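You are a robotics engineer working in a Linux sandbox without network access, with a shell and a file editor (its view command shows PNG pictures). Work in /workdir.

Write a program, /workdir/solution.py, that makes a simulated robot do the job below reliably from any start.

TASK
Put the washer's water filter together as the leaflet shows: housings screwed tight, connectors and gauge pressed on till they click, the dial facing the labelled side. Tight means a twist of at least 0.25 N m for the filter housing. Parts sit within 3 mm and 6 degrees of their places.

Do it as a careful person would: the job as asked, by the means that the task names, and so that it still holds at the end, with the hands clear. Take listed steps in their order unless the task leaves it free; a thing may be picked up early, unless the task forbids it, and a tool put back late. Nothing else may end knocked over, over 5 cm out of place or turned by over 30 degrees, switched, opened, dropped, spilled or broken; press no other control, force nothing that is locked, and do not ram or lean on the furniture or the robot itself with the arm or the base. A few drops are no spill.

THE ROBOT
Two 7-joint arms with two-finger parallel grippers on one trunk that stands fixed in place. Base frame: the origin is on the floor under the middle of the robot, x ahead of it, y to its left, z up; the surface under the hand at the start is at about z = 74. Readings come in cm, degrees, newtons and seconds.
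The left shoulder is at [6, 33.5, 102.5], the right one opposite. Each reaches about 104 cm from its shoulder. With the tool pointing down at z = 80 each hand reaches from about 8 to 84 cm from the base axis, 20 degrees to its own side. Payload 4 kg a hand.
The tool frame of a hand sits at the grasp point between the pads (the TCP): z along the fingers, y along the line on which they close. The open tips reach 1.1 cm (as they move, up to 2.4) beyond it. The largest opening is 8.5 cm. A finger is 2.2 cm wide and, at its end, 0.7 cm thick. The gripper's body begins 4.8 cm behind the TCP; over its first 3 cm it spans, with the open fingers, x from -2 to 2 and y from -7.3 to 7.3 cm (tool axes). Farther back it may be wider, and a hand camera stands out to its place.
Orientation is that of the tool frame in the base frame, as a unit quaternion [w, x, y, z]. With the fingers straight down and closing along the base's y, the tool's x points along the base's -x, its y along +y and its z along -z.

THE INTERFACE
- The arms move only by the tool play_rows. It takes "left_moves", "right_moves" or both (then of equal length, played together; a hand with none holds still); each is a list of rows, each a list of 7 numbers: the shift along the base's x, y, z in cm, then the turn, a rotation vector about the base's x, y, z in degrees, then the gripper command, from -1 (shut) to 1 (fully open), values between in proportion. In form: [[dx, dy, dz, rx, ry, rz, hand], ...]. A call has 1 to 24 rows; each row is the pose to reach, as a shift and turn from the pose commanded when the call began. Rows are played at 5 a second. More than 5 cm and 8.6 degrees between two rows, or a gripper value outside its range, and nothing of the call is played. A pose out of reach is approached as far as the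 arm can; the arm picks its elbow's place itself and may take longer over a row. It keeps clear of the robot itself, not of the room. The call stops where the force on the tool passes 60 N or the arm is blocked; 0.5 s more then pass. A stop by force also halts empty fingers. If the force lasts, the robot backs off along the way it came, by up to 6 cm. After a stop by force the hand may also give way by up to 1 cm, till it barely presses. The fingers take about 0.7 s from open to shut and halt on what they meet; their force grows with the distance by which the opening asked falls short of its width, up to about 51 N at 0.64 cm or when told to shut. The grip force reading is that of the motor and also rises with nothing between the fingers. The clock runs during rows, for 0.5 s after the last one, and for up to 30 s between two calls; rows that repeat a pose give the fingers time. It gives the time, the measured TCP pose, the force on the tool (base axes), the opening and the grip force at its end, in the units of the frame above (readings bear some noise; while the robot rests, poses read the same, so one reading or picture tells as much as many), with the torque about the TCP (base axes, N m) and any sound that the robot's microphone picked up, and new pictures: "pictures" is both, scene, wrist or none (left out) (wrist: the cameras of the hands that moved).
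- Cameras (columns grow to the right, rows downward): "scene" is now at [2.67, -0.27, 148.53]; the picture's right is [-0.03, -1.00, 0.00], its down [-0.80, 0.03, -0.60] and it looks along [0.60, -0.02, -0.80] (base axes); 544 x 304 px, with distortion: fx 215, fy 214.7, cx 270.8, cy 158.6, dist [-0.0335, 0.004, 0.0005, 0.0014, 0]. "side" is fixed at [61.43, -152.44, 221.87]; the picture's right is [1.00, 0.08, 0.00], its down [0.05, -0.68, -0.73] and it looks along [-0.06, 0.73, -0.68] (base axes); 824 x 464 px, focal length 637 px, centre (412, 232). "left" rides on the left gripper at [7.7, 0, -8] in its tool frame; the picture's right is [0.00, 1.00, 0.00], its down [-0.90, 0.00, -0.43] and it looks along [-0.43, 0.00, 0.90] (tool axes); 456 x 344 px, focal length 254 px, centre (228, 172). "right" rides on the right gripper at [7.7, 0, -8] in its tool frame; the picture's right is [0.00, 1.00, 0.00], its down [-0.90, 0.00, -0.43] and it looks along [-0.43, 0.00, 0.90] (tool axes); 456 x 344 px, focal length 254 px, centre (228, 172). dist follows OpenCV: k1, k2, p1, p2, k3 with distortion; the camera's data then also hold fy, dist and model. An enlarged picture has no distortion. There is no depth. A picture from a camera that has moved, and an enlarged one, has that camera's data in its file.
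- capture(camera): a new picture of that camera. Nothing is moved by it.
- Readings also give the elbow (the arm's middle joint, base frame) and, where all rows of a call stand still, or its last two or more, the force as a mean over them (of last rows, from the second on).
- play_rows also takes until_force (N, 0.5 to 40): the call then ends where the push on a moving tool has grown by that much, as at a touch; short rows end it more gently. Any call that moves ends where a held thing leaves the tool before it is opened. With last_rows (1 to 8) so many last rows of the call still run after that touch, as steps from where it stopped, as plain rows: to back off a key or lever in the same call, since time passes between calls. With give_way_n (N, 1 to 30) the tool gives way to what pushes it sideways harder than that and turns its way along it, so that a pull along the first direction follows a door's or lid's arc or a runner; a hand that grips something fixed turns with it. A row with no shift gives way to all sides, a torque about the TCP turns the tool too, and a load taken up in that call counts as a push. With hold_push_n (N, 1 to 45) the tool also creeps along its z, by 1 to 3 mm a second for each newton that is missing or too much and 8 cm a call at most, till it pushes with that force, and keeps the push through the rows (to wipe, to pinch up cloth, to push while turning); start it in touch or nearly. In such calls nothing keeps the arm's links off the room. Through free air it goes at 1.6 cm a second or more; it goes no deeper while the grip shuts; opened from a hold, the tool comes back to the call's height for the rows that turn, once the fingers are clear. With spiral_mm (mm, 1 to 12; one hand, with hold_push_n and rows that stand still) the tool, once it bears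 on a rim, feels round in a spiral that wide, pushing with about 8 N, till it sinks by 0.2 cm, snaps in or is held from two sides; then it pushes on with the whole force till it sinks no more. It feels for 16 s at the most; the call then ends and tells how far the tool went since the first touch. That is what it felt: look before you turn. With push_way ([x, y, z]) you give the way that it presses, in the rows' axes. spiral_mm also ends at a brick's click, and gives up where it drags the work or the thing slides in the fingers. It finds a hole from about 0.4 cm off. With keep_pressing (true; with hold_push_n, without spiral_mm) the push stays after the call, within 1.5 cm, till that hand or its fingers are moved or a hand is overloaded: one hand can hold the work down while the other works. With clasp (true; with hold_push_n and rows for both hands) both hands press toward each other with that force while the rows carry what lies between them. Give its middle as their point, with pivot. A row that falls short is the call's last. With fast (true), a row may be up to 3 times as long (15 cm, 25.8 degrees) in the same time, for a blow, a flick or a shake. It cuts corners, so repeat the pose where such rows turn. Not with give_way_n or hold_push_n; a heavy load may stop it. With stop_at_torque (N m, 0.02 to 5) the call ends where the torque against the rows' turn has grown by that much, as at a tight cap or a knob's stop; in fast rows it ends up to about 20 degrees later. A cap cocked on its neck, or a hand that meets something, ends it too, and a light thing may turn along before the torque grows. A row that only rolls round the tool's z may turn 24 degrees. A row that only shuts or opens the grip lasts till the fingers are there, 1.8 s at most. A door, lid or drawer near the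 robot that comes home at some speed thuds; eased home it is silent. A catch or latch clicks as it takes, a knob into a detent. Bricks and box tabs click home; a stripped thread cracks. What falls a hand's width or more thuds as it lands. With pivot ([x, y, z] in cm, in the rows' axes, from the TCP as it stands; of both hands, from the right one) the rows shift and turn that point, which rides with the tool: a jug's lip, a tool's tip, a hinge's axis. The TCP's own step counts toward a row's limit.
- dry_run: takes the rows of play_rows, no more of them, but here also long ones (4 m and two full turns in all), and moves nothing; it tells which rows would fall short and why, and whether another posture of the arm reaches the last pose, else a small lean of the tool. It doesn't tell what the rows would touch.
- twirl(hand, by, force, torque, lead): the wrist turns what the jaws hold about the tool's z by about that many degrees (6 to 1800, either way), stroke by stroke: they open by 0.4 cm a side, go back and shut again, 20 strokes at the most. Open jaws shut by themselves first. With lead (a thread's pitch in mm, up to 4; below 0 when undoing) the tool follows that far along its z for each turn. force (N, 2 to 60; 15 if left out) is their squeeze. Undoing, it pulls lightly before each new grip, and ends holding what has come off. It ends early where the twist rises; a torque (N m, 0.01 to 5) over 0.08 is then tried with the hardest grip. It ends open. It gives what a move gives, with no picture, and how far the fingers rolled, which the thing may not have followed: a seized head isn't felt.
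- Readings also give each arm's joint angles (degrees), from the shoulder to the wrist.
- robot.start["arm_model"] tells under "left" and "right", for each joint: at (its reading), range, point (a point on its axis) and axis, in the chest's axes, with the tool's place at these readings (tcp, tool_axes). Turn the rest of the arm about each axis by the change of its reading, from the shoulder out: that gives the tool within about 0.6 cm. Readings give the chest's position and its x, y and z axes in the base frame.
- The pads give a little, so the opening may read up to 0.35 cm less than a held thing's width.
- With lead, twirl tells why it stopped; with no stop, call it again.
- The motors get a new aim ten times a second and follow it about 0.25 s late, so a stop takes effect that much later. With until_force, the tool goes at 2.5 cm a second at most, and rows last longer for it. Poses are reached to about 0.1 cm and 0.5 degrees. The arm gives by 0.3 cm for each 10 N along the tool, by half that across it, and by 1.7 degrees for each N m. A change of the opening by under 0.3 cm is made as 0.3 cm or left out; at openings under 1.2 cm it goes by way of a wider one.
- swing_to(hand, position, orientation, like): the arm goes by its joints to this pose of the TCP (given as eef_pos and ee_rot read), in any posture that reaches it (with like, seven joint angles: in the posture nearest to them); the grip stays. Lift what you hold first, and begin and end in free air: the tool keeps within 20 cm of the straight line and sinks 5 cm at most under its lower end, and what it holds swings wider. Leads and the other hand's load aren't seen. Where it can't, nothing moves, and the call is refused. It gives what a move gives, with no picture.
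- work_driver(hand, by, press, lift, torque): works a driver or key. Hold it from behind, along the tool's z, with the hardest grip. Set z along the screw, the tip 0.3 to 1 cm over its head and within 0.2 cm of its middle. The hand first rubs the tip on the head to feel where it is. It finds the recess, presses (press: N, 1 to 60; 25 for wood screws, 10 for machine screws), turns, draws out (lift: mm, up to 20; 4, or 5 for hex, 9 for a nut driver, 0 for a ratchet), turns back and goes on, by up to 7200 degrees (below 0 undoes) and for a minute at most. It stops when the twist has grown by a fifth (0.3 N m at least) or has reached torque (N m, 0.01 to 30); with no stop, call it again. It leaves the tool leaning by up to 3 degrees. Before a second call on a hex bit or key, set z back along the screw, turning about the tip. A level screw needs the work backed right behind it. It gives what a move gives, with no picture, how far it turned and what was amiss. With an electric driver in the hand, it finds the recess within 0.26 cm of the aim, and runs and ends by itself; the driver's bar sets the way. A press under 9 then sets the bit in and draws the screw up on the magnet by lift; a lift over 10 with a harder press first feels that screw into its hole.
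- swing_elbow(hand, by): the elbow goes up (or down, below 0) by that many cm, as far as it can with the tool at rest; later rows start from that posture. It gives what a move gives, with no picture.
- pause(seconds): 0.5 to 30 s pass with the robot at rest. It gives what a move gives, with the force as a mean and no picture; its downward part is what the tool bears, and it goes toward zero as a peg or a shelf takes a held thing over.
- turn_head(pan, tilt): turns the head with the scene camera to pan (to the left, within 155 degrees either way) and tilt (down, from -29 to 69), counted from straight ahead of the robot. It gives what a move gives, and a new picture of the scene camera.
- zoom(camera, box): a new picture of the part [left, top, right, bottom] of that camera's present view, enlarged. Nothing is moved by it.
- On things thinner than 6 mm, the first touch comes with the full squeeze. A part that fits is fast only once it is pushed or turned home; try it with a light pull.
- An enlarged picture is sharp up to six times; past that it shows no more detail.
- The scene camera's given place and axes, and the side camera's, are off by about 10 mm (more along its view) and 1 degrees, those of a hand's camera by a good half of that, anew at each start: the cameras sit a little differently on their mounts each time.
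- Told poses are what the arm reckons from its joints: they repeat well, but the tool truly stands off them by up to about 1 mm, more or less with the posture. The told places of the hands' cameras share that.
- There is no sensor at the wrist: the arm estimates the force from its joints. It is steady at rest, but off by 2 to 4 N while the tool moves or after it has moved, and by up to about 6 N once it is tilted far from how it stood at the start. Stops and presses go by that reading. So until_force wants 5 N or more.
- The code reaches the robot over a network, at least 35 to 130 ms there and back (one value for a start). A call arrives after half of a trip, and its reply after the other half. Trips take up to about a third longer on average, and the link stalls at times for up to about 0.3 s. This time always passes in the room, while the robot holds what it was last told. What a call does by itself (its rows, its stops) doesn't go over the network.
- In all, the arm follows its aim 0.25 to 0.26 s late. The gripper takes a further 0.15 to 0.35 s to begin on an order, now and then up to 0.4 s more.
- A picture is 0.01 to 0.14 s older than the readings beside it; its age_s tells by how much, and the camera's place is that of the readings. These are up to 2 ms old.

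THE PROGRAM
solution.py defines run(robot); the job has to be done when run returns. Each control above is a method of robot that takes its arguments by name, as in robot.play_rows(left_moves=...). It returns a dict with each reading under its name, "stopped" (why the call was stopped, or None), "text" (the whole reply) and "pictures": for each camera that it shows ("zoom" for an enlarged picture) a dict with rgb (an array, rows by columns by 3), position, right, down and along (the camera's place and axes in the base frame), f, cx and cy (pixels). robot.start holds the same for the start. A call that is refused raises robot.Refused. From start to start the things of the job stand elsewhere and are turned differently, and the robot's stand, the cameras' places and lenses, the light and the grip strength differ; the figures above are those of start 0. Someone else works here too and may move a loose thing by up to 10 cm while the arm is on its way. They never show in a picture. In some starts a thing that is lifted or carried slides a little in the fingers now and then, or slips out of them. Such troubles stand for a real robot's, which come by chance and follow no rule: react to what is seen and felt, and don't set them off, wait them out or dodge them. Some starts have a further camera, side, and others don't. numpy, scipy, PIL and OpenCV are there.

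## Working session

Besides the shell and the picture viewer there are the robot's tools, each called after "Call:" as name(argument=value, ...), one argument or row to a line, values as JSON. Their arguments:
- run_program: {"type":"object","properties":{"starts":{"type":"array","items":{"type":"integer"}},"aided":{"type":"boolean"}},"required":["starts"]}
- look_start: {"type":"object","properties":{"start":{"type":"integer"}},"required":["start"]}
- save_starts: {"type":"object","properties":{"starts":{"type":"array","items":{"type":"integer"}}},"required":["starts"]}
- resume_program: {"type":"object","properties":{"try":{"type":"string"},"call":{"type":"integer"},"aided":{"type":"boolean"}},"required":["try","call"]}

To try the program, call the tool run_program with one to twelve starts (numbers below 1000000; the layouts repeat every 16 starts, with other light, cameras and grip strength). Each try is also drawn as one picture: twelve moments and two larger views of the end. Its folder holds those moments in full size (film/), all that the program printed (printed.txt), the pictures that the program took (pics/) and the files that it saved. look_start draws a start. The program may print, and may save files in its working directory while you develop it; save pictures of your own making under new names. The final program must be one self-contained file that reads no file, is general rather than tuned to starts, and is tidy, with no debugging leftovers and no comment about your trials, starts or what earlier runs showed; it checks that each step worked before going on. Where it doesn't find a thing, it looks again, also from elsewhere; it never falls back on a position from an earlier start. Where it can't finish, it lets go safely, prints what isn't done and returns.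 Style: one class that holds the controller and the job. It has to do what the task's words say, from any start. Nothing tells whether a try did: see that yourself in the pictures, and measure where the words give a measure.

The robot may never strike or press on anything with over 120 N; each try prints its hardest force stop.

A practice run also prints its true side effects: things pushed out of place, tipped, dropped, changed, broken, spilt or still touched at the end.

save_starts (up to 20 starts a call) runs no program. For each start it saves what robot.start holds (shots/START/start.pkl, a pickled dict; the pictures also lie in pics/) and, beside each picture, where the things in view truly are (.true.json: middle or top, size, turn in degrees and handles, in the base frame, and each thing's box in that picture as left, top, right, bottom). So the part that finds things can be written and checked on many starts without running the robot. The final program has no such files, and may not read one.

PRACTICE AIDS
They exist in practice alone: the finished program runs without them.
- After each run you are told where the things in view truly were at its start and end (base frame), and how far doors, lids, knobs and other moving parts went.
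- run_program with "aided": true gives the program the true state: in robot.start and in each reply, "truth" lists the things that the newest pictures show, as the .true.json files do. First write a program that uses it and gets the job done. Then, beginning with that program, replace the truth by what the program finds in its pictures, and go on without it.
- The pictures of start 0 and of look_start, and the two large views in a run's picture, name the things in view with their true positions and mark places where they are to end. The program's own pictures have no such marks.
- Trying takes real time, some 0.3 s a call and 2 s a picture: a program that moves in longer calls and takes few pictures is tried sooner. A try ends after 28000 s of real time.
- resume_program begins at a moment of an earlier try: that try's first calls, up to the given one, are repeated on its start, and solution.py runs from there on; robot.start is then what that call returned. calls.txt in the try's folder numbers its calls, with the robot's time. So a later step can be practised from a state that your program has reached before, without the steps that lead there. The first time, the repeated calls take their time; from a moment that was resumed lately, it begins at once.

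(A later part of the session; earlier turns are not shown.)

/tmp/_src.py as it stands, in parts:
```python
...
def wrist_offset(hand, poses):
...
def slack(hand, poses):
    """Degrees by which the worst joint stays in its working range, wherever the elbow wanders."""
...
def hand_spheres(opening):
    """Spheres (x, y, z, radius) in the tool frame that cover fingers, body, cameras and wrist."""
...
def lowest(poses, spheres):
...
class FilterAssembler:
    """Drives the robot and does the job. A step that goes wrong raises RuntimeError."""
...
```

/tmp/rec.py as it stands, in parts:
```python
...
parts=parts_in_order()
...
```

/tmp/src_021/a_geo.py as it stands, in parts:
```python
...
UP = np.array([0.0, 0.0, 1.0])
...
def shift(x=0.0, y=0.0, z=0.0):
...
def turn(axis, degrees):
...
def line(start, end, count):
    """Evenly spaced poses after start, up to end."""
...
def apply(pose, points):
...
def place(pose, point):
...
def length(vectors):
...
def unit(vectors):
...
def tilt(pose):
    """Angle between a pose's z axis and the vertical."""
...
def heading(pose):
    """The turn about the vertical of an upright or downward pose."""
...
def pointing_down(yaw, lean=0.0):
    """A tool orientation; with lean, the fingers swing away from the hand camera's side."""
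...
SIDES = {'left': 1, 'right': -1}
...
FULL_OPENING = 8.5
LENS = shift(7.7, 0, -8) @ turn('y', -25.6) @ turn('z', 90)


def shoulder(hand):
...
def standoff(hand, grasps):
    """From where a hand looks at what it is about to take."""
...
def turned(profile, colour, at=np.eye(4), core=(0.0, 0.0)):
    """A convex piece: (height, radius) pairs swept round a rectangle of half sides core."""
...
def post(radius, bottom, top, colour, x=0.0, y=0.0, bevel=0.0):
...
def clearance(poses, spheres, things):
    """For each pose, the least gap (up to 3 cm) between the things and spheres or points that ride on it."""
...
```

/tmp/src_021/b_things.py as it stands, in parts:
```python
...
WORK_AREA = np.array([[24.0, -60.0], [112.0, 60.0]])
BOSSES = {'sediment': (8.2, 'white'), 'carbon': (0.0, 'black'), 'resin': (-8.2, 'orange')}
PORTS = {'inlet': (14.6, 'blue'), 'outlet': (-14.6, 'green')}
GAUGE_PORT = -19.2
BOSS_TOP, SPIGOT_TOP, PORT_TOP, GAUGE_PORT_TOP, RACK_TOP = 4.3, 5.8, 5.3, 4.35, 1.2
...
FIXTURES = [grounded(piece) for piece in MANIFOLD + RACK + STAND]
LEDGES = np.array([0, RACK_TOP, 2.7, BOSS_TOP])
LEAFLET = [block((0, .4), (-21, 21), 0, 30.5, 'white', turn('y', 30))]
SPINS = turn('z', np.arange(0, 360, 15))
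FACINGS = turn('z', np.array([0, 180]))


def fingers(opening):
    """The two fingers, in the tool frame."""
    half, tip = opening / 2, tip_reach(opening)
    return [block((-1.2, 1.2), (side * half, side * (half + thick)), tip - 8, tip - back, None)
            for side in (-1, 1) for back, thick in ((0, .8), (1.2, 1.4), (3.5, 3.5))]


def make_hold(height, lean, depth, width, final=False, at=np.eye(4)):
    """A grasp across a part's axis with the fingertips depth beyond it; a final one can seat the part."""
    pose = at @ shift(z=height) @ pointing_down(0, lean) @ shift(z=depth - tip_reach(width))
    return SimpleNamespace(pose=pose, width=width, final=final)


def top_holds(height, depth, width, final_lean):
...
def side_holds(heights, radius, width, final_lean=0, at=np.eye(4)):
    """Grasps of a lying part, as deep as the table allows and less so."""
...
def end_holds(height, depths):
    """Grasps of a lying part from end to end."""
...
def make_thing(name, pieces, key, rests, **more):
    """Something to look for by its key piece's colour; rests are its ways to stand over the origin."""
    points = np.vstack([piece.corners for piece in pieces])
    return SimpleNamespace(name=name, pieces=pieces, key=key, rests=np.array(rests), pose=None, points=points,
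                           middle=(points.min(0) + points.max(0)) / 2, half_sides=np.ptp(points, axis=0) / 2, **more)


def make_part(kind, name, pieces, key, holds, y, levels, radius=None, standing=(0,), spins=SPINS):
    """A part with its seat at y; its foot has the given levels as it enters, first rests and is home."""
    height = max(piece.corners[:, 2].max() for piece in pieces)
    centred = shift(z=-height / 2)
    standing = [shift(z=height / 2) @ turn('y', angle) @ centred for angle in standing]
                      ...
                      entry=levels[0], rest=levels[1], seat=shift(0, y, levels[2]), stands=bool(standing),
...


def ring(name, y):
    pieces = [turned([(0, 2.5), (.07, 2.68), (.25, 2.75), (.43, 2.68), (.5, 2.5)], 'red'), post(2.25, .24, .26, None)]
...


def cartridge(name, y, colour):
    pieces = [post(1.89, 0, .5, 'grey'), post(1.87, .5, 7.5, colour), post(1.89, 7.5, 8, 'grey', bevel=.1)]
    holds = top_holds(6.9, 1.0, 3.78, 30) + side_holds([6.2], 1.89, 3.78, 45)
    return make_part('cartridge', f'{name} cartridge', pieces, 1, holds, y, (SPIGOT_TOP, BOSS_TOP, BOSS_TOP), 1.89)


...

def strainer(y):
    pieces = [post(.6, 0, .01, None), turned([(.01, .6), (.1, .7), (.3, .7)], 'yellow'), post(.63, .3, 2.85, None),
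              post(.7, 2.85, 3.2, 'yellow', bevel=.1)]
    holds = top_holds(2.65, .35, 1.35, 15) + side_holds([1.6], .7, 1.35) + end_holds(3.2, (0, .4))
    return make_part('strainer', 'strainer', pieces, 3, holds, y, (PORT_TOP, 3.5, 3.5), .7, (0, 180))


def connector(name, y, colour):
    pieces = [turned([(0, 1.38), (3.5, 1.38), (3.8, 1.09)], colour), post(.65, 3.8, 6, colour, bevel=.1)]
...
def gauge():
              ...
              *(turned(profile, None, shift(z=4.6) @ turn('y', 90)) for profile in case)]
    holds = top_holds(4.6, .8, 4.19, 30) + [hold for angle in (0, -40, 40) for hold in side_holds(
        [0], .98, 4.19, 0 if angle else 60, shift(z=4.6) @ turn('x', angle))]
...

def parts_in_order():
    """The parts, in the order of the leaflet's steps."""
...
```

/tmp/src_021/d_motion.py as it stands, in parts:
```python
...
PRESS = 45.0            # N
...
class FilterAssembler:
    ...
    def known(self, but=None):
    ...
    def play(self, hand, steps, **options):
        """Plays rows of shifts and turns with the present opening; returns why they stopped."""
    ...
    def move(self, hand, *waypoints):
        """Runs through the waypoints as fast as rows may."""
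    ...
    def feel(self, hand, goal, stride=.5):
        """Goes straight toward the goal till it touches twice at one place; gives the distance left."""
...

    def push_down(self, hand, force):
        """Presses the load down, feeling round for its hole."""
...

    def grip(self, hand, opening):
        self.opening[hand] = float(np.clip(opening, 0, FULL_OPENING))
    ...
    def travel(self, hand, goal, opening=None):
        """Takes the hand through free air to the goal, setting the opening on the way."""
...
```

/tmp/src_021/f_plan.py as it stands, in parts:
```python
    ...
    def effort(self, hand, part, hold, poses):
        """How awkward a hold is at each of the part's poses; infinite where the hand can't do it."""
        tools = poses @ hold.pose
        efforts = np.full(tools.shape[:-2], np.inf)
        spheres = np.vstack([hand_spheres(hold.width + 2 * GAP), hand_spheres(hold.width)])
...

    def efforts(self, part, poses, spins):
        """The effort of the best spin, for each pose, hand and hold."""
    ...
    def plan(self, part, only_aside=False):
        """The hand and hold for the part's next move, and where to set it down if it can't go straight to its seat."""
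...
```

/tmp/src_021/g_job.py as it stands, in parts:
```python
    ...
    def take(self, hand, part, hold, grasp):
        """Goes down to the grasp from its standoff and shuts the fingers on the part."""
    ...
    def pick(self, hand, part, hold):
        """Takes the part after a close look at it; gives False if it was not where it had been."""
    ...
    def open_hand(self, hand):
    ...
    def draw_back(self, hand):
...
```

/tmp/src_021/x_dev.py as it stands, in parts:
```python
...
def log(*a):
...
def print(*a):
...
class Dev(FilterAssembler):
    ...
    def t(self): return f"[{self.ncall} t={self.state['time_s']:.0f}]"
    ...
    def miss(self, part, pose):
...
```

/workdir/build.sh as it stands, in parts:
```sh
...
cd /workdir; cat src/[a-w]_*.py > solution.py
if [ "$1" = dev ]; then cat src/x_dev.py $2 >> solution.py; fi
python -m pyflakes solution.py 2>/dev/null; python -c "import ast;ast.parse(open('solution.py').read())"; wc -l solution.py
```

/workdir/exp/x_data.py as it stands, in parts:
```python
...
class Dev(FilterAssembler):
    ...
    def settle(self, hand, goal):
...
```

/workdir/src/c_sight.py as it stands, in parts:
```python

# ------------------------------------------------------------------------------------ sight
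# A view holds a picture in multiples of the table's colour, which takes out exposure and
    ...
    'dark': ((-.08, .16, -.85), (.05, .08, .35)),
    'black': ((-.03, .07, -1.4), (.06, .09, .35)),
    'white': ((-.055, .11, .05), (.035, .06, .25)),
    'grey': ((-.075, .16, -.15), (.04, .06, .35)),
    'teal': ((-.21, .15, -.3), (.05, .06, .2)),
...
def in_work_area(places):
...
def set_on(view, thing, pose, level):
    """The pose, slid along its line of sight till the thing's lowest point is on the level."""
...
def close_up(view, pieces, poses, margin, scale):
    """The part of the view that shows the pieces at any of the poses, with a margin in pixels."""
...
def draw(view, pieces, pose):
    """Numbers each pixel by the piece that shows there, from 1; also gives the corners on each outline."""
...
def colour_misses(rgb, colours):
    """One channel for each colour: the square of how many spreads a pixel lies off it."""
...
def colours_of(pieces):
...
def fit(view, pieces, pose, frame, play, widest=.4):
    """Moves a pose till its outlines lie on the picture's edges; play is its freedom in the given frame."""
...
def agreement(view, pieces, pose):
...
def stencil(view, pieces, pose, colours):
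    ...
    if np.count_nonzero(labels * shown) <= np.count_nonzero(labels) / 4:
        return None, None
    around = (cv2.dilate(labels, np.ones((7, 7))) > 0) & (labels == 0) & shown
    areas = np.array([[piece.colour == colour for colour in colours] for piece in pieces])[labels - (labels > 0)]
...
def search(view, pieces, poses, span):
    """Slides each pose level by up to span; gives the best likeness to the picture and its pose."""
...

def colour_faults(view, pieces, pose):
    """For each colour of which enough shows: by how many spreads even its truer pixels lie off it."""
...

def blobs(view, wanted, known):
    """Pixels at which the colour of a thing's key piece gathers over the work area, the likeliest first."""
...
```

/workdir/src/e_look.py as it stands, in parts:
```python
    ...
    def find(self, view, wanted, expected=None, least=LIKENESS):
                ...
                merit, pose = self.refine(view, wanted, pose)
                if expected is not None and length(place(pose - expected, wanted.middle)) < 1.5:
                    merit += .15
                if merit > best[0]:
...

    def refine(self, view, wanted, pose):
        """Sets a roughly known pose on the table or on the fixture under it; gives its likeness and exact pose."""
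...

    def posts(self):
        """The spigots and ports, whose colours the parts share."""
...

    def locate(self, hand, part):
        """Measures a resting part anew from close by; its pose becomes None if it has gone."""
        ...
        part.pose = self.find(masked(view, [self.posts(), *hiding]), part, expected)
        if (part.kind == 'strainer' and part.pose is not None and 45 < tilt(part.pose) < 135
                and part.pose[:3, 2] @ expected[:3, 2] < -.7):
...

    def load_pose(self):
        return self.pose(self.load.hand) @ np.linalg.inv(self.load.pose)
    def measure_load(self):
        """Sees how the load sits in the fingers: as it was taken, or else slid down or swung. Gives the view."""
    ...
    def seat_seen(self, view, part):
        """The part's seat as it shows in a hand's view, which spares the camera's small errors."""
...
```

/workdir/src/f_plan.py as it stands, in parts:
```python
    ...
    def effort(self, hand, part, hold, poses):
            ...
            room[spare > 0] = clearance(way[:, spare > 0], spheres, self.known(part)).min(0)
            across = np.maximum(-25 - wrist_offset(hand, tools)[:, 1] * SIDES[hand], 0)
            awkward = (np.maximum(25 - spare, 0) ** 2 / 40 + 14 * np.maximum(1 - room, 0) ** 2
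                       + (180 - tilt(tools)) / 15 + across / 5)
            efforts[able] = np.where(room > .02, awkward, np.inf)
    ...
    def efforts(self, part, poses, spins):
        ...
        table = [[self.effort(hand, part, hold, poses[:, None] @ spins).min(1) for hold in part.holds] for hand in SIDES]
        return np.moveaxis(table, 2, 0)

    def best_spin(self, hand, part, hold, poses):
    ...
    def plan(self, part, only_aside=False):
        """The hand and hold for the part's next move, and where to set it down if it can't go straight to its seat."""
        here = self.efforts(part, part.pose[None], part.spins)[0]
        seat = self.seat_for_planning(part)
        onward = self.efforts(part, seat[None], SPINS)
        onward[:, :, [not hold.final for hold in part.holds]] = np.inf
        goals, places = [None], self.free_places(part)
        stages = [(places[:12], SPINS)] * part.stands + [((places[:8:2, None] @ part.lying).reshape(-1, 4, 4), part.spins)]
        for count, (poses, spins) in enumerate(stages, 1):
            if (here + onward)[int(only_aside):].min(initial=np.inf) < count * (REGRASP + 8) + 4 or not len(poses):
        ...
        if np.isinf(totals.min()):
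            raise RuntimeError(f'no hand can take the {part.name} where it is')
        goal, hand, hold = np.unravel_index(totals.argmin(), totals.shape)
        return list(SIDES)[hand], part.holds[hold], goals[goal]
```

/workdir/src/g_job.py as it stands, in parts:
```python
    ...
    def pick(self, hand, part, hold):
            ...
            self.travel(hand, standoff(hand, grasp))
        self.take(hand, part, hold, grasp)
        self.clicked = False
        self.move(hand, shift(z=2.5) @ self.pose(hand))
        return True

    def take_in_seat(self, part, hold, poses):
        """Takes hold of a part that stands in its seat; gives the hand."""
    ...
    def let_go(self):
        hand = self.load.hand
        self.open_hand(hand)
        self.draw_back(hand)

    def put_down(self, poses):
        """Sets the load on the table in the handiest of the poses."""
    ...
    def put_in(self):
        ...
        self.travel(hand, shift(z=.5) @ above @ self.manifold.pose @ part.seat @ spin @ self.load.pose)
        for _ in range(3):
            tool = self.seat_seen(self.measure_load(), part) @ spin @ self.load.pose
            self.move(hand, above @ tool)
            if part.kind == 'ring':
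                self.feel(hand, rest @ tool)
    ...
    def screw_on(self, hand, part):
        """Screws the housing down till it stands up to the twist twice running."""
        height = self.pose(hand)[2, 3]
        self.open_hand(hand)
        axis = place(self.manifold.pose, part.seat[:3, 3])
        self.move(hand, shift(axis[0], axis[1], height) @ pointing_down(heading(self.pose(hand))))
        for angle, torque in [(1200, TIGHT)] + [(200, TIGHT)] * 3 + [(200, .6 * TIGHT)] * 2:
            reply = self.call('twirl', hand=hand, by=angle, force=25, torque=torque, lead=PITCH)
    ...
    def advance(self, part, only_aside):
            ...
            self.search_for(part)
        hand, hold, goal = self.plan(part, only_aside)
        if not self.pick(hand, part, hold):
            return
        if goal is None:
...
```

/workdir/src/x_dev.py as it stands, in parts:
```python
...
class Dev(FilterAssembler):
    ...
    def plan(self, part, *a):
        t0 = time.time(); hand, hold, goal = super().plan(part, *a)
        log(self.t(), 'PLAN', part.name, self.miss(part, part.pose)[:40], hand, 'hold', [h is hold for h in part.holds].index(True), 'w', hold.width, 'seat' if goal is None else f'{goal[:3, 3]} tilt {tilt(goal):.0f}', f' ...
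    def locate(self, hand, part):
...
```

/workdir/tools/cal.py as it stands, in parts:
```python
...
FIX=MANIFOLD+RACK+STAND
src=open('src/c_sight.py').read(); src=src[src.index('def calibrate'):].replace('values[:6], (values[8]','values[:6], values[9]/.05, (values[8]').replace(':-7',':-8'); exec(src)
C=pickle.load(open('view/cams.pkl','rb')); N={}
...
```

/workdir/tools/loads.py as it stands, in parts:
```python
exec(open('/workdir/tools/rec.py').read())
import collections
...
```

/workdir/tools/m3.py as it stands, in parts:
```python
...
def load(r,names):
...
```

```bash
cd /workdir && python - <<'E'
def edit(p,*pairs):
    s=open(p).read()
    for a,b in pairs:
        if isinstance(a,tuple): i=s.index(a[0]); j=s.index(a[1],i); s=s[:i]+b+s[j:]
        else:
            assert s.count(a)==1,(p,a,s.count(a)); s=s.replace(a,b)
    open(p,'w').write(s)
open('/workdir/tools/ed.py','w').write('''def edit(p,*pairs):
    p='/workdir/src/'+p; s=open(p).read()
    for a,b in pairs:
        if isinstance(a,tuple): i=s.index(a[0]); j=s.index(a[1],i) if a[1] else len(s); s=s[:i]+b+s[j:]
        else:
            assert s.count(a)==1,(p,a,s.count(a)); s=s.replace(a,b)
    open(p,'w').write(s)
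''')
exec(open('/workdir/tools/ed.py').read())
edit('b_things.py',
("(8.2, 'white')","(8.2, 'cream')"),
("LEDGES = np.array([0, RACK_TOP, 2.7, BOSS_TOP])\n",""),
("FACINGS = turn('z', np.array([0, 180]))\n","""FACINGS = turn('z', np.array([0, 180]))
ROUND = turn('z', np.arange(0, 360, 10))


def leanings(angles, count):
    \"\"\"No turn, and tilts by each of the angles in so many directions.\"\"\"
    about = turn('z', np.arange(count) * 360 / count)[:, None]
    return np.concatenate([[np.eye(4)], *(about @ turn('y', np.array(angles)) @ np.linalg.inv(about))])


def either_way_up(height):
    return np.concatenate([SPINS, shift(z=height) @ turn('x', 180) @ SPINS])
"""),
("""    return SimpleNamespace(pose=pose, width=width, final=final)
""","""    end_on = abs(unit((pose @ LENS - pose)[:3, 3])[2]) > .9       # the camera then sees little of the part
    return SimpleNamespace(pose=pose, width=width, final=final, cost=6.0 * end_on)
"""),
(("def make_part(","def ring("),'''def make_part(kind, name, pieces, key, holds, y, levels, radius=None, standing=(0,), spins=SPINS, more_rests=()):
    """A part with its seat at y; its foot has the given levels as it enters, first rests and is home."""
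    height = max(piece.corners[:, 2].max() for piece in pieces)
    centred = shift(z=-height / 2)
    standing = [shift(z=height / 2) @ turn('y', angle) @ centred for angle in standing]
    lying = list(shift(z=radius) @ ROUND @ turn('y', -90) @ centred) if radius else []
    return make_thing(name, pieces, pieces[key], [*standing, *lying, *more_rests], kind=kind, holds=holds, spins=spins,
                      height=height, entry=levels[0], rest=levels[1], seat=shift(0, y, levels[2]),
                      stands=bool(standing), lying=np.reshape(lying[::3], (-1, 4, 4)), seated=False)


'''),
("""pose=None, points=points,
""","""pose=None, points=points, misses=[],
"""),
("""    holds = top_holds(6.9, 1.0, 3.78, 30) + side_holds([6.2], 1.89, 3.78, 45)
    return make_part('cartridge', f'{name} cartridge', pieces, 1, holds, y, (SPIGOT_TOP, BOSS_TOP, BOSS_TOP), 1.89)
""","""    holds = top_holds(6.9, 1.0, 3.78, 30) + side_holds([6.2], 1.89, 3.78, 45) + end_holds(8.0, (0, .6))
    return make_part('cartridge', f'{name} cartridge', pieces, 1, holds, y, (SPIGOT_TOP, BOSS_TOP, BOSS_TOP), 1.89,
                     spins=either_way_up(8))
"""),
(("def strainer(","def connector("),'''def strainer(y):
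    pieces = [turned([(0, .6), (.1, .7), (.35, .7)], 'yellow'), post(.63, .35, 2.85, None),
              post(.7, 2.85, 3.2, 'yellow', bevel=.1)]
    holds = top_holds(2.65, .35, 1.35, 15) + side_holds([1.6], .7, 1.35) + end_holds(3.2, (0, .4))
    return make_part('strainer', 'strainer', pieces, 2, holds, y, (PORT_TOP, 3.5, 3.5), .7, spins=either_way_up(3.2))


'''),
(("    holds = top_holds(4.6, .8, 4.19, 30)","def parts_in_order"),'''    centre = shift(z=4.6)
    holds = top_holds(4.6, .8, 4.19, 30)
    for angle in (0, -40, 40):
        holds += side_holds([0], .98, 4.19, 0 if angle else 60, centre @ turn('x', angle))
    holds += [make_hold(0, lean, .5, 1.98, abs(lean) <= 60, centre @ turn('z', 90)) for lean in range(-75, 76, 15)]
    on_rim = shift(z=2.1) @ ROUND @ turn('x', 69) @ np.linalg.inv(centre)
    return make_part('gauge', 'gauge', pieces, 1, holds, GAUGE_PORT, (GAUGE_PORT_TOP, 2.85, 2.75), .98, (), FACINGS, on_rim)


'''))
edit('c_sight.py',
("""    'grey': ((-.075, .16, -.15), (.04, .06, .35)),""","""    'cream': ((-.04, .09, -.06), (.035, .06, .22)),
    'grey': ((-.085, .17, -.15), (.04, .06, .35)),"""),
("'black': ((-.03, .07, -1.4), (.06, .09, .35))","'black': ((-.04, .1, -1.35), (.06, .09, .28))"),
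(("def colour_faults(","def blobs("),'''def colour_fault(view, pieces, pose):
    """By how many spreads the worst of the pieces' colours is missed, even by its truer pixels."""
    view = close_up(view, pieces, [pose], 2, 1)
    labels, faults = draw(view, pieces, pose)[0] * ~view.hidden, [0.0]
    for colour in colours_of(pieces):
        area = np.isin(labels, [k + 1 for k, piece in enumerate(pieces) if piece.colour == colour])
        if area.sum() > 25:
            faults.append(np.percentile(colour_misses(view.rgb[area], [colour]), 35))
    return np.sqrt(max(faults))


def rating(view, pieces, pose):
    """How well the picture bears out a pose, in colours and in edges; about 0.9 where it is plain to see."""
    doubt = .15 * max(colour_fault(view, pieces, pose) - 2, 0) ** 2
    return (search(view, pieces, [pose], 0)[0] + agreement(view, pieces, pose)) / 2 - doubt


'''))
edit('e_look.py',
("""                if expected is not None and length(place(pose - expected, wanted.middle)) < 1.5:
""","""                merit -= .05 * misses_at(wanted, pose)
                if expected is not None and length(place(pose - expected, wanted.middle)) < 1.5:
"""),
(("    def refine(","    def posts("),'''    def settle(self, view, wanted, pose):
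        """Slides a pose along its line of sight till it rests on the table or a fixture; also gives the gap to those."""
        levels = self.table + np.arange(0, 6, .15)
        poses = np.array([set_on(view, wanted, pose, level) for level in levels])
        gaps = clearance(poses, wanted.points, [] if self.manifold.pose is None else [self.manifold])
        k = np.argmax(gaps > -.2)
        return set_on(view, wanted, pose, levels[k] - (min(gaps[k], 0) if k else 0)), gaps[k]

    def refine(self, view, wanted, pose):
        """The rating and exact pose of a thing that is roughly known; by a fixture, it may lean on it."""
        for widest in (max(.4, wanted.key.size / 12), .3):
            pose, gap = self.settle(view, wanted, pose)
            pose = fit(view, wanted.pieces, pose, shift(*place(pose, wanted.middle)), (1, 1, .02, .2, .2, 10), widest)
        best = rating(view, wanted.pieces, pose), pose
        if gap < .8:
            frame = shift(*place(pose, wanted.middle))
            tilted = frame @ leanings((15, 30, 45), 8) @ np.linalg.inv(frame) @ pose
            for guess in (pose, search(view, wanted.pieces, tilted, 1)[1]):
                askew = fit(view, wanted.pieces, guess, frame, (1, 1, .4, 15, 15, 15))
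                askew = self.settle(view, wanted, askew)[0]
                likeness = rating(view, wanted.pieces, askew) - .03
                if likeness > best[0]:
                    best = likeness, askew
        return best

'''),
(("        if (part.kind == 'strainer' and part.pose","    def load_pose("),"\n"))
edit('b_things.py',
("def parts_in_order(",'''def misses_at(thing, pose):
    """How often a hand has come away empty from that place."""
    return sum(length(place(pose - missed, thing.middle)) < 2 for missed in thing.misses)


def parts_in_order('''))
edit('a_geo.py',
("LENS = shift(7.7, 0, -8) @ turn('y', -25.6) @ turn('z', 90)\n","""LENS = shift(7.7, 0, -8) @ turn('y', -25.6) @ turn('z', 90)
SIGHT_LINE = np.array([(2.5, 0, -2.2, .5), (4.6, 0, -4.6, .5)])
"""))
edit('f_plan.py',
("""            across = np.maximum(""","""            hidden = clearance(tools, SIGHT_LINE, self.known(part)) < 0
            across = np.maximum("""),
("+ (180 - tilt(tools)) / 15 + across / 5)","+ (180 - tilt(tools)) / 15 + across / 5 + 4 * hidden)"),
("""        return np.moveaxis(table, 2, 0)
""","""        return np.moveaxis(table, 2, 0) + [hold.cost for hold in part.holds]
"""),
("""        \"\"\"The hand and hold for the part's next move, and where to set it down if it can't go straight to its seat.\"\"\"
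        here = self.efforts(part, part.pose[None], part.spins)[0]
""","""        \"\"\"The hand and hold for the part's next move, and where to set it down if it can't go straight to its seat.

        Gives None if no hand can take it.
        \"\"\"
        here = self.efforts(part, part.pose[None], part.spins)[0]
        if np.isinf(here.min()):
            return None
"""),
("""            raise RuntimeError(f'no hand can take the {part.name} where it is')
""","""            return None
"""),
("""        return list(SIDES)[hand], part.holds[hold], goals[goal]
""",'''        return list(SIDES)[hand], part.holds[hold], goals[goal]

    def ways_out(self, part):
        """The straight shifts that bring a part into the open without its meeting anything, shortest first."""
        others, ways = self.known(part), []
        snug = min(clearance(part.pose, part.points[::3], others), 0) - .35
        for direction in (self.manifold.pose @ SPINS)[:, :3, 0]:
            steps = np.arange(1, 37)[:, None] * direction
            poses = shift(*steps.T) @ part.pose
            gaps = clearance(poses, part.points[::3], others)
            free = np.logical_and.accumulate((gaps > snug) & in_work_area(place(poses, part.middle)))
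            open_ = free & (gaps > 2.5) & (length(steps) > 2.5)
            if open_.any():
                ways.append((0, steps[open_.argmax()]))
            elif free.sum() > 3:
                ways.append((40, steps[np.where(free, gaps + length(steps) / 50, -9).argmax()]))
        return [way for _, way in sorted(ways, key=lambda way: way[0] + length(way[1]))]

    def plan_push(self, part):
        """A hand, and the poses from and to which its shut fingers push the part out of a tight spot."""
        points, middle = apply(part.pose, part.points), place(part.pose, part.middle)
        level = max(points[:, 2].min() + .15, middle[2] - 1)
        fingertips = make_hold(0, 0, 0, 0)
        turns = (leanings((10, 20, 32), 8)[:, None] @ SPINS).reshape(-1, 4, 4)
        for way in self.ways_out(part):
            behind = middle + unit(way) * (((points - middle) @ unit(way)).min() - 1.9)
            way = way + unit(way)
            starts = shift(behind[0], behind[1], level + .45 + .02 * tilt(turns)) @ turns
            best = np.inf, None, None
            for hand in SIDES:
                efforts = self.effort(hand, None, fingertips, starts)
                for step in np.linspace(0, way, 2 + int(length(way) / 2))[1:]:
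                    able = np.isfinite(efforts)
                    efforts[able] = np.maximum(efforts[able], self.effort(hand, part, fingertips, shift(*step) @ starts[able]))
                if efforts.min() < best[0]:
                    best = efforts.min(), hand, starts[efforts.argmin()] @ fingertips.pose
            if best[1]:
                return best[1], best[2], shift(*way) @ best[2]
        raise RuntimeError(f'no hand can get at the {part.name}')
'''))
edit('d_motion.py',
(("    def push_down(","    def grip("),'''    def push_down(self, hand, **manner):
        self.play(hand, np.zeros((15, 6)), hold_push_n=PRESS, push_way=[0, 0, -1], **manner)

'''),
("GAZES = ","HOPS = np.array([(0, 0), (.25, 0), (-.25, 0), (0, .25), (0, -.25), (.5, 0), (-.5, 0)])\nGAZES = "))
edit('g_job.py',
("""        self.take(hand, part, hold, grasp)
        self.clicked = False
""","""        part.misses.append(part.pose)
        self.take(hand, part, hold, grasp)
        part.misses.clear()
        self.clicked = False
"""),
("    def take_in_seat(",'''    def push_clear(self, part):
        """Pushes a part that can't be gripped where it lies toward a place where it can."""
        hand, start, end = self.plan_push(part)
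        self.travel(hand, standoff(hand, start), 0)
        if self.feel(hand, start) < .8:
            self.feel(hand, end, 1)
            part.pose = shift(*(self.pose(hand) - start)[:3, 3]) @ part.pose
            self.move(hand, line(self.pose(hand), start, 1 + int(length((self.pose(hand) - start)[:3, 3])))[0])
        self.draw_back(hand)
        self.locate(hand, part)

    def take_in_seat('''),
(("        for _ in range(3):\n            tool = self.seat_seen","    # ------"),'''        for _ in range(2):
            tool = self.seat_seen(self.measure_load(), part) @ spin @ self.load.pose
            self.move(hand, above @ tool)
            if self.lower(hand, part, rest @ tool):
                return
            self.move(hand, shift(z=.5) @ above @ tool)
        raise RuntimeError(f'the {part.name} does not go in')

    def lower(self, hand, part, goal):
        """Lowers the load by feel, trying a little to each side if it lands on a rim; tells whether it went in."""
        if part.kind == 'ring':
            return self.feel(hand, goal) < 1.5
        for ahead, aside in HOPS:
            target = shift(*ahead * np.cross(goal[:3, 1], UP) + aside * goal[:3, 1] - .15 * UP) @ goal
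            self.move(hand, shift(z=(self.pose(hand) - target)[2, 3]) @ target)
            if part.kind == 'housing':
                self.feel(hand, shift(z=1.2) @ target)
            if self.feel(hand, target, .25) < min(part.entry - part.rest - .4, 1.4):
                return True
            self.move(hand, shift(z=.5) @ self.pose(hand))
        return False

'''),
("""        height = self.pose(hand)[2, 3]
        self.open_hand(hand)
        axis = place(self.manifold.pose, part.seat[:3, 3])
        self.move(hand, shift(axis[0], axis[1], height) @ pointing_down(heading(self.pose(hand))))
""","""        self.open_hand(hand)
        foot = place(self.manifold.pose, (0, part.seat[1, 3], part.rest))
        self.move(hand, shift(*foot) @ turn('z', heading(self.pose(hand))) @ part.holds[0].pose)
"""),
("""        for _ in range(3):
            if not self.clicked:
                self.push_down(hand, PRESS)
""","""        for manner in ({'spiral_mm': 4}, {'give_way_n': 3}, {'give_way_n': 1.5}):
            if not self.clicked:
                self.push_down(hand, **manner)
"""),
("""        hand, hold, goal = self.plan(part, only_aside)
        if not self.pick(hand, part, hold):
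""","""        plan = None if misses_at(part, part.pose) % 3 == 2 else self.plan(part, only_aside)
        if plan is None:
            part.misses.append(part.pose)
            return self.push_clear(part)
        hand, hold, goal = plan
        if not self.pick(hand, part, hold):
"""))
edit('x_dev.py',
("""        t0 = time.time(); hand, hold, goal = super().plan(part, *a)
""","""        t0 = time.time(); plan = super().plan(part, *a)
        if plan is None: log(self.t(), 'NOPLAN', part.name, self.miss(part, part.pose)); return None
        hand, hold, goal = plan
"""),
("    def locate(","""    def plan_push(self, part):
        t0 = time.time(); hand, a, b = super().plan_push(part)
        log(self.t(), 'PUSH', part.name, self.miss(part, part.pose), hand, a[:3, 3], b[:3, 3], f'lean {180 - tilt(a):.0f} {time.time() - t0:.1f}s'); return hand, a, b
    def locate("""))
E
grep -n "def in_work_area" -A4 src/c_sight.py; grep -n "RACK_TOP" src/*.py | head; ./build.sh dev
```

```text
42:def in_work_area(places):
43-    return np.all((places[..., :2] > WORK_AREA[0]) & (places[..., :2] < WORK_AREA[1]), -1)
44-
45-
46-def project(view, points):
src/b_things.py:12:BOSS_TOP, SPIGOT_TOP, PORT_TOP, GAUGE_PORT_TOP, RACK_TOP = 4.3, 5.8, 5.3, 4.35, 1.2
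src/b_things.py:22:        block((10.1, 10.68), (-6.6, 16.5), .45, RACK_TOP, 'wood'), block((12.3, 12.88), (-6.6, 16.5), .45, RACK_TOP, 'wood')]
1638 solution.py
```

```bash
cd /workdir && python - <<'E'
exec(open('/workdir/tools/ed.py').read())
edit('f_plan.py',
("""        level = max(points[:, 2].min() + .15, middle[2] - 1)
""","""        levels = np.array([[points[:, 2].min() + .6], [max(middle[2], points[:, 2].min() + .8)]])
"""),
("shift(behind[0], behind[1], level + .45 + .02 * tilt(turns)) @ turns","(shift(*behind[:2], levels + .02 * tilt(turns)) @ turns).reshape(-1, 4, 4)"))
E
cat > tools/tight.py <<'E'
exec(open('/workdir/tools/rec.py').read())
rng=np.random.default_rng(int(sys.argv[1]))
for n in range(int(sys.argv[2])):
    A=FilterAssembler(SimpleNamespace(start={})); mx=rng.choice([56,61]); my=rng.choice([-8,-3,2,7]); M=A.manifold.pose=shift(mx,my,74)
    A.leaflet.pose=shift(mx+22,my,74)
    k=rng.choice([3,5,6,8,9,10,11,12,12,12]); part=A.parts[k]
    for p in A.parts[:k]: p.pose,p.seated=M@p.seat,True
    for _ in range(3000):
        P=shift(mx+rng.choice([-1,1,1,1])*rng.uniform(0,9),my+rng.uniform(-22,18),74)@part.rests[rng.integers(len(part.rests))]
        Ps=shift(z=np.array([0,.3,.45,2.7]))@P; g=clearance(Ps,part.points,A.known()); ok=g>-.05
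        if ok.any() and tilt(P)>30: P=Ps[ok.argmax()]; break
    else: continue
    part.pose=P; t=time.time(); rel=place(np.linalg.inv(M)@P,part.middle); txt=f'{part.name[:18]} M {mx},{my} rel {rel} axis {P[:3,2]}'
    plan=A.plan(part); t1=time.time()-t
    if plan: print('ok  ',txt,plan[0],[h is plan[1] for h in part.holds].index(True),f'{t1:.0f}s'); continue
    try: h,a,b=A.plan_push(part); print('PUSH',txt,h,(b-a)[:3,3],f'lean {180-tilt(a):.0f} {time.time()-t:.0f}s')
    except RuntimeError as e: print('FAIL',txt,len(A.ways_out(part)),f'{time.time()-t:.0f}s')
E
python tools/tight.py 1 25 > /tmp/a.txt & python tools/tight.py 2 25 > /tmp/b.txt; wait; cat /tmp/a.txt /tmp/b.txt | sort | cut -c1-150
```

```text
FAIL gauge M 61,7 rel [4.56 9.29 1.95] axis [ 0.   -0.93  0.36] 13 100s
PUSH gauge M 56,-3 rel [ 5.76 13.55  1.95] axis [-0.16  0.92  0.36] left [ 3.11 11.59  0.  ] lean 32 9s
PUSH housing of the sed M 61,7 rel [3.8  1.58 5.46] axis [-0.64  0.77  0.  ] left [-2.6 -1.5  0. ] lean 0 20s
PUSH outlet connector M 61,2 rel [8.44 8.02 1.83] axis [-0.98 -0.17  0.  ] left [ 0. 15.  0.] lean 0 14s
PUSH strainer M 56,-3 rel [4.1  1.46 3.4 ] axis [ 0.87 -0.5   0.  ] right [  8.02 -29.94   0.  ] lean 20 53s
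ok   gauge M 56,-3 rel [  5.64 -13.43   4.35] axis [ 0.6  -0.72  0.36] right 98 2s
ok   gauge M 56,-3 rel [ -3.67 -12.69   4.35] axis [ 0.   -0.93  0.36] left 64 5s
ok   gauge M 56,-3 rel [ 6.23 15.84  1.95] axis [-0.6   0.72  0.36] left 34 6s
ok   gauge M 56,-8 rel [  4.13 -19.51   3.64] axis [-0.77  0.64  0.  ] right 50 5s
ok   gauge M 56,-8 rel [  5.53 -18.56   3.64] axis [-0.34 -0.94  0.  ] right 10 3s
ok   gauge M 56,-8 rel [-4.37 17.23  3.64] axis [0.94 0.34 0.  ] right 78 5s
ok   gauge M 56,2 rel [  6.1  -21.06   4.35] axis [-0.92  0.16  0.36] right 98 2s
ok   gauge M 56,2 rel [  7.06 -21.49   1.24] axis [-0.94 -0.34  0.  ] right 78 7s
ok   gauge M 56,2 rel [ 9.05 -3.29  4.35] axis [-0.92  0.16  0.36] right 98 2s
ok   gauge M 56,7 rel [  1.77 -15.13   3.64] axis [-0.98  0.17  0.  ] right 74 8s
ok   gauge M 61,-3 rel [ 5.09 12.52  4.35] axis [ 0.81 -0.47  0.36] left 90 6s
ok   gauge M 61,-3 rel [-5.81  6.8   1.24] axis [-0.34  0.94  0.  ] right 64 5s
ok   gauge M 61,-3 rel [5.64 5.71 3.64] axis [0.87 0.5  0.  ] left 48 5s
ok   gauge M 61,-3 rel [8.76 1.68 3.64] axis [0. 1. 0.] right 52 7s
ok   gauge M 61,-8 rel [ 8.19 16.47  3.64] axis [0.94 0.34 0.  ] right 80 6s
ok   gauge M 61,2 rel [-2.73 17.96  3.64] axis [0. 1. 0.] left 6 2s
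ok   gauge M 61,2 rel [-6.42 10.68  1.95] axis [-0.47 -0.81  0.36] left 97 2s
ok   gauge M 61,7 rel [ -6.15 -16.43   4.35] axis [0.88 0.32 0.36] left 98 2s
ok   gauge M 61,7 rel [8.26 5.59 3.64] axis [0.34 0.94 0.  ] left 10 2s
ok   housing of the res M 61,2 rel [ -8.74 -10.58   5.46] axis [ 0.94 -0.34  0.  ] right 16 3s
ok   housing of the res M 61,7 rel [ 7.29 -8.33  5.46] axis [-0.94  0.34  0.  ] right 16 3s
ok   housing of the sed M 56,2 rel [ 3.56 15.64  5.46] axis [-0. -1.  0.] left 16 2s
ok   housing of the sed M 56,2 rel [7.8  9.75 5.46] axis [-0.77  0.64  0.  ] left 10 3s
ok   housing of the sed M 61,2 rel [ 1.34 16.6   5.46] axis [ 0.94 -0.34  0.  ] left 16 2s
ok   inlet connector M 56,-8 rel [-6.32 -3.74  1.68] axis [-0.17 -0.98  0.  ] right 33 8s
ok   inlet connector M 56,-8 rel [6.15 9.48 1.38] axis [-0.64  0.77  0.  ] right 24 6s
ok   inlet connector M 56,2 rel [  6.04 -13.8    4.08] axis [ 0.77 -0.64  0.  ] right 6 3s
ok   inlet connector M 61,7 rel [ 7.1  -9.87  1.38] axis [ 0.34 -0.94  0.  ] right 6 2s
ok   outlet connector M 56,-8 rel [  4.71 -13.35   4.08] axis [ 0.34 -0.94  0.  ] right 6 4s
ok   outlet connector M 56,-8 rel [4.92 9.7  4.08] axis [-0.34  0.94  0.  ] left 6 4s
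ok   outlet connector M 56,7 rel [ 4.06 -2.46  4.08] axis [-0.94 -0.34  0.  ] right 18 8s
ok   outlet connector M 61,-3 rel [3.81 3.33 4.08] axis [-0.87  0.5   0.  ] left 14 6s
ok   outlet connector M 61,-8 rel [  6.92 -13.53   1.38] axis [-0.17 -0.98  0.  ] right 12 2s
ok   outlet connector M 61,7 rel [ -8.68 -12.93   1.38] axis [ 0.98 -0.17  0.  ] right 18 8s
ok   outlet connector M 61,7 rel [8.02 9.02 1.68] axis [ 0.98 -0.17  0.  ] left 20 6s
ok   resin cartridge M 61,-3 rel [  7.33 -18.32   2.34] axis [ 0.34 -0.94  0.  ] right 5 1s
ok   resin cartridge M 61,7 rel [-1.16 -6.95  4.59] axis [0.5  0.87 0.  ] left 4 3s
ok   sediment cartridge M 56,-3 rel [  0.06 -16.08   4.59] axis [ 1. -0.  0.] right 16 3s
ok   sediment cartridge M 61,-8 rel [ 6.82 -7.61  4.59] axis [-0.64  0.77  0.  ] left 6 1s
ok   sediment cartridge M 61,2 rel [ -1.92 -16.69   4.59] axis [ 0.98 -0.17  0.  ] left 6 1s
ok   sediment cartridge M 61,7 rel [  4.87 -10.92   4.59] axis [0.34 0.94 0.  ] right 6 1s
ok   strainer M 56,-3 rel [ 5.52 11.17  1.  ] axis [ 0.87 -0.5   0.  ] right 12 11s
ok   strainer M 56,-8 rel [  6.28 -18.52   1.  ] axis [ 0.5  -0.87  0.  ] right 6 3s
ok   strainer M 61,-3 rel [ 5.34 12.48  1.  ] axis [ 1. -0.  0.] left 20 9s
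ok   strainer M 61,-8 rel [ 8.27 11.07  1.15] axis [ 0.94 -0.34  0.  ] left 14 7s
```

```bash
cd /workdir && python - <<'E'
exec(open('/workdir/tools/ed.py').read())
edit('f_plan.py',
(("        tools = poses @ hold.pose\n","    def efforts("),'''        tools, things = poses @ hold.pose, self.known(part)
        spheres = np.vstack([hand_spheres(hold.width + 2 * GAP), hand_spheres(hold.width)])
        efforts = np.full(tools.shape[:-2], np.inf)
        able = lowest(tools, spheres) > self.table + .02
        tools = tools[able]
        way = np.stack([tools, tools @ shift(z=-2), tools @ shift(z=-5), shift(z=3) @ tools, standoff(hand, tools)])
        spare = slack(hand, way[[0, 2, 3, 4]]).min(0)
        room = np.where(spare > 0, 1.0, 0.0)
        for station in way:
            room[room > .02] = np.minimum(room[room > .02], clearance(station[room > .02], spheres, things))
        across = np.maximum(-25 - wrist_offset(hand, tools)[:, 1] * SIDES[hand], 0)
        awkward = (np.maximum(25 - spare, 0) ** 2 / 40 + 14 * (1 - room) ** 2 + (180 - tilt(tools)) / 15
                   + across / 5 + 4 * (clearance(tools, SIGHT_LINE, things) < 0))
        efforts[able] = np.where(room > .02, awkward, np.inf)
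        return efforts

'''),
(("    def plan_push(",None),'''    def plan_push(self, part):
        """A hand, and the poses from and to which its shut fingers push the part out of a tight spot."""
        middle = place(part.pose, part.middle)
        points, tips = apply(part.pose, part.points) - middle, make_hold(0, 0, 0, 0)
        turns = (leanings((14, 28, 45), 12)[:, None] @ SPINS[::2]).reshape(-1, 4, 4)
        turns = shift(z=.02 * tilt(turns)) @ turns
        for way in self.ways_out(part)[:5]:
            ahead, aside = unit(way), np.cross(unit(way), UP)
            behind = middle + ahead * ((points @ ahead).min() - 1.9)
            for off in (0, .7 * (points @ aside).max() + .6, .7 * (points @ aside).min() - .6):
                spots = behind + off * aside + UP * (points[:, 2].min() * np.array([[1], [.3]]) + .6)
                starts = (shift(*spots.T)[:, None] @ turns).reshape(-1, 4, 4)
                efforts = np.array([self.effort(hand, None, tips, starts) for hand in SIDES])
                for step in np.linspace(0, way + ahead, 2 + int(length(way) / 2))[1:]:
                    for hand, worst in zip(SIDES, efforts):
                        able = np.isfinite(worst)
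                        worst[able] = np.maximum(worst[able], self.effort(hand, part, tips, shift(*step) @ starts[able]))
                hand, k = np.unravel_index(efforts.argmin(), efforts.shape)
                if np.isfinite(efforts.min()):
                    return list(SIDES)[hand], starts[k] @ tips.pose, shift(*way + ahead) @ starts[k] @ tips.pose
        raise RuntimeError(f'no hand can get at the {part.name}')
'''))
E
sed -i 's/np.array(\[0,.3,.45,2.7\])/np.array([0,.3,.45])/; s/rng.choice(\[-1,1,1,1\])\*rng.uniform(0,9)/rng.choice([-1,1,1,1,1])*rng.uniform(3.6,6.8)/; s/rng.uniform(-22,18)/rng.uniform(-13,13)/' tools/tight.py
python tools/tight.py 1 22 > /tmp/a.txt & python tools/tight.py 2 22 > /tmp/b.txt; wait; cat /tmp/a.txt /tmp/b.txt | sort | cut -c1-150
```

```text
FAIL gauge M 56,-8 rel [ 5.6  -2.55  1.95] axis [0.16 0.92 0.36] 15 41s
FAIL inlet connector M 61,2 rel [-5.05  5.75  1.68] axis [ 0.17 -0.98  0.  ] 13 22s
FAIL resin cartridge M 61,-3 rel [5.8  0.95 2.19] axis [0. 1. 0.] 13 10s
PUSH gauge M 56,-8 rel [ 7.92 12.64  2.1 ] axis [-0.92  0.16  0.36] left [ 2.85 10.63  0.  ] lean 14 10s
PUSH gauge M 56,-8 rel [6.43 4.9  1.95] axis [-0.16 -0.92  0.36] left [12.99 -7.5   0.  ] lean 28 27s
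PUSH gauge M 56,-8 rel [7.38 9.87 2.1 ] axis [-0.72 -0.6   0.36] left [ 3.88 14.49  0.  ] lean 28 10s
PUSH gauge M 56,2 rel [-6.99 -2.75  1.95] axis [ 0.72 -0.6   0.36] left [-4.33 -2.5   0.  ] lean 28 42s
PUSH gauge M 56,7 rel [-7.04 11.55  1.95] axis [0.88 0.32 0.36] left [-5.2  3.   0. ] lean 45 26s
PUSH gauge M 61,-3 rel [  5.99 -13.     1.95] axis [0.47 0.81 0.36] right [  0. -17.   0.] lean 14 2s
PUSH gauge M 61,2 rel [ 6.15 -0.58  1.95] axis [-0.32  0.88  0.36] left [ 0. 26.  0.] lean 14 18s
PUSH housing of the sed M 61,-8 rel [6.57 7.4  2.76] axis [-0. -1.  0.] right [ 0. 20.  0.] lean 14 2s
PUSH inlet connector M 61,-8 rel [  6.02 -11.79   1.68] axis [0.34 0.94 0.  ] right [  0. -18.   0.] lean 14 3s
PUSH inlet connector M 61,-8 rel [ 5.09 11.85  1.68] axis [0. 1. 0.] left [ 3.62 13.52  0.  ] lean 14 14s
PUSH inlet connector M 61,7 rel [6.37 0.25 1.38] axis [-0.17 -0.98  0.  ] left [ 0. 25.  0.] lean 14 3s
PUSH outlet connector M 61,-3 rel [ 6.46 -4.48  1.38] axis [0. 1. 0.] right [  0. -25.   0.] lean 14 3s
PUSH outlet connector M 61,2 rel [ 5.16 11.78  1.68] axis [-0.17  0.98  0.  ] left [ 3.62 13.52  0.  ] lean 14 10s
PUSH resin cartridge M 61,2 rel [5.72 9.03 2.19] axis [0. 1. 0.] left [ 0. 17.  0.] lean 0 2s
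ok   gauge M 56,-8 rel [6.47 2.1  1.95] axis [-0.47 -0.81  0.36] right 36 5s
ok   gauge M 56,2 rel [-4.93 -6.54  1.95] axis [ 0.   -0.93  0.36] left 64 6s
ok   gauge M 56,2 rel [-5.67  5.72  1.24] axis [-0.34  0.94  0.  ] right 34 9s
ok   gauge M 61,-8 rel [-6.07  5.77  1.24] axis [-0.5  -0.87  0.  ] right 44 5s
ok   gauge M 61,7 rel [-6.56 -1.17  1.24] axis [0.64 0.77 0.  ] left 78 9s
ok   housing of the res M 56,-3 rel [ 6.6  -9.07  5.13] axis [ 0.  0. -1.] right 32 7s
ok   housing of the res M 56,2 rel [6.77 2.95 3.21] axis [-0.17  0.98  0.  ] left 10 2s
ok   housing of the res M 61,-3 rel [-6.72 -3.74  5.13] axis [ 0.  0. -1.] right 31 8s
ok   housing of the res M 61,-8 rel [ -6.51 -12.28   5.13] axis [ 0.  0. -1.] right 32 6s
ok   housing of the res M 61,2 rel [-6.42  3.95  5.13] axis [ 0.  0. -1.] right 32 6s
ok   housing of the res M 61,7 rel [-6.7  -2.29  2.76] axis [-0. -1.  0.] left 16 4s
ok   housing of the sed M 56,2 rel [ -6.62 -10.16   2.76] axis [-0. -1.  0.] left 16 2s
ok   housing of the sed M 61,-3 rel [-6.29 -0.82  3.21] axis [-0. -1.  0.] left 16 3s
ok   housing of the sed M 61,7 rel [ 6.25 -5.47  3.21] axis [0. 1. 0.] left 4 3s
ok   inlet connector M 56,-3 rel [5.37 1.61 1.68] axis [0. 1. 0.] right 34 5s
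ok   inlet connector M 56,7 rel [  6.36 -12.32   1.68] axis [ 0.17 -0.98  0.  ] right 4 3s
ok   resin cartridge M 56,-8 rel [ 6.75 -6.47  1.89] axis [ 0.17 -0.98  0.  ] right 6 1s
ok   resin cartridge M 56,2 rel [5.53 8.13 2.19] axis [0. 1. 0.] left 33 9s
ok   resin cartridge M 56,7 rel [ -5.94 -11.72   2.19] axis [-0. -1.  0.] right 33 8s
ok   resin cartridge M 61,-3 rel [ 5.82 -4.19  2.19] axis [0. 1. 0.] right 33 6s
ok   sediment cartridge M 56,-3 rel [ 6.54 -0.46  2.19] axis [ 0.17 -0.98  0.  ] right 6 1s
ok   sediment cartridge M 56,-8 rel [ 6.51 12.01  1.89] axis [-0. -1.  0.] left 33 5s
ok   sediment cartridge M 61,2 rel [6.13 1.76 1.89] axis [-0. -1.  0.] left 33 7s
ok   strainer M 56,-8 rel [5.93 9.94 1.  ] axis [ 0.94 -0.34  0.  ] left 18 8s
ok   strainer M 56,2 rel [ 6.17 -3.44  0.7 ] axis [0.17 0.98 0.  ] right 33 8s
ok   strainer M 56,7 rel [-6.27 -6.56  0.7 ] axis [0.17 0.98 0.  ] left 33 7s
ok   strainer M 61,7 rel [5.65 9.17 1.  ] axis [-0.98 -0.17  0.  ] left 16 7s
```

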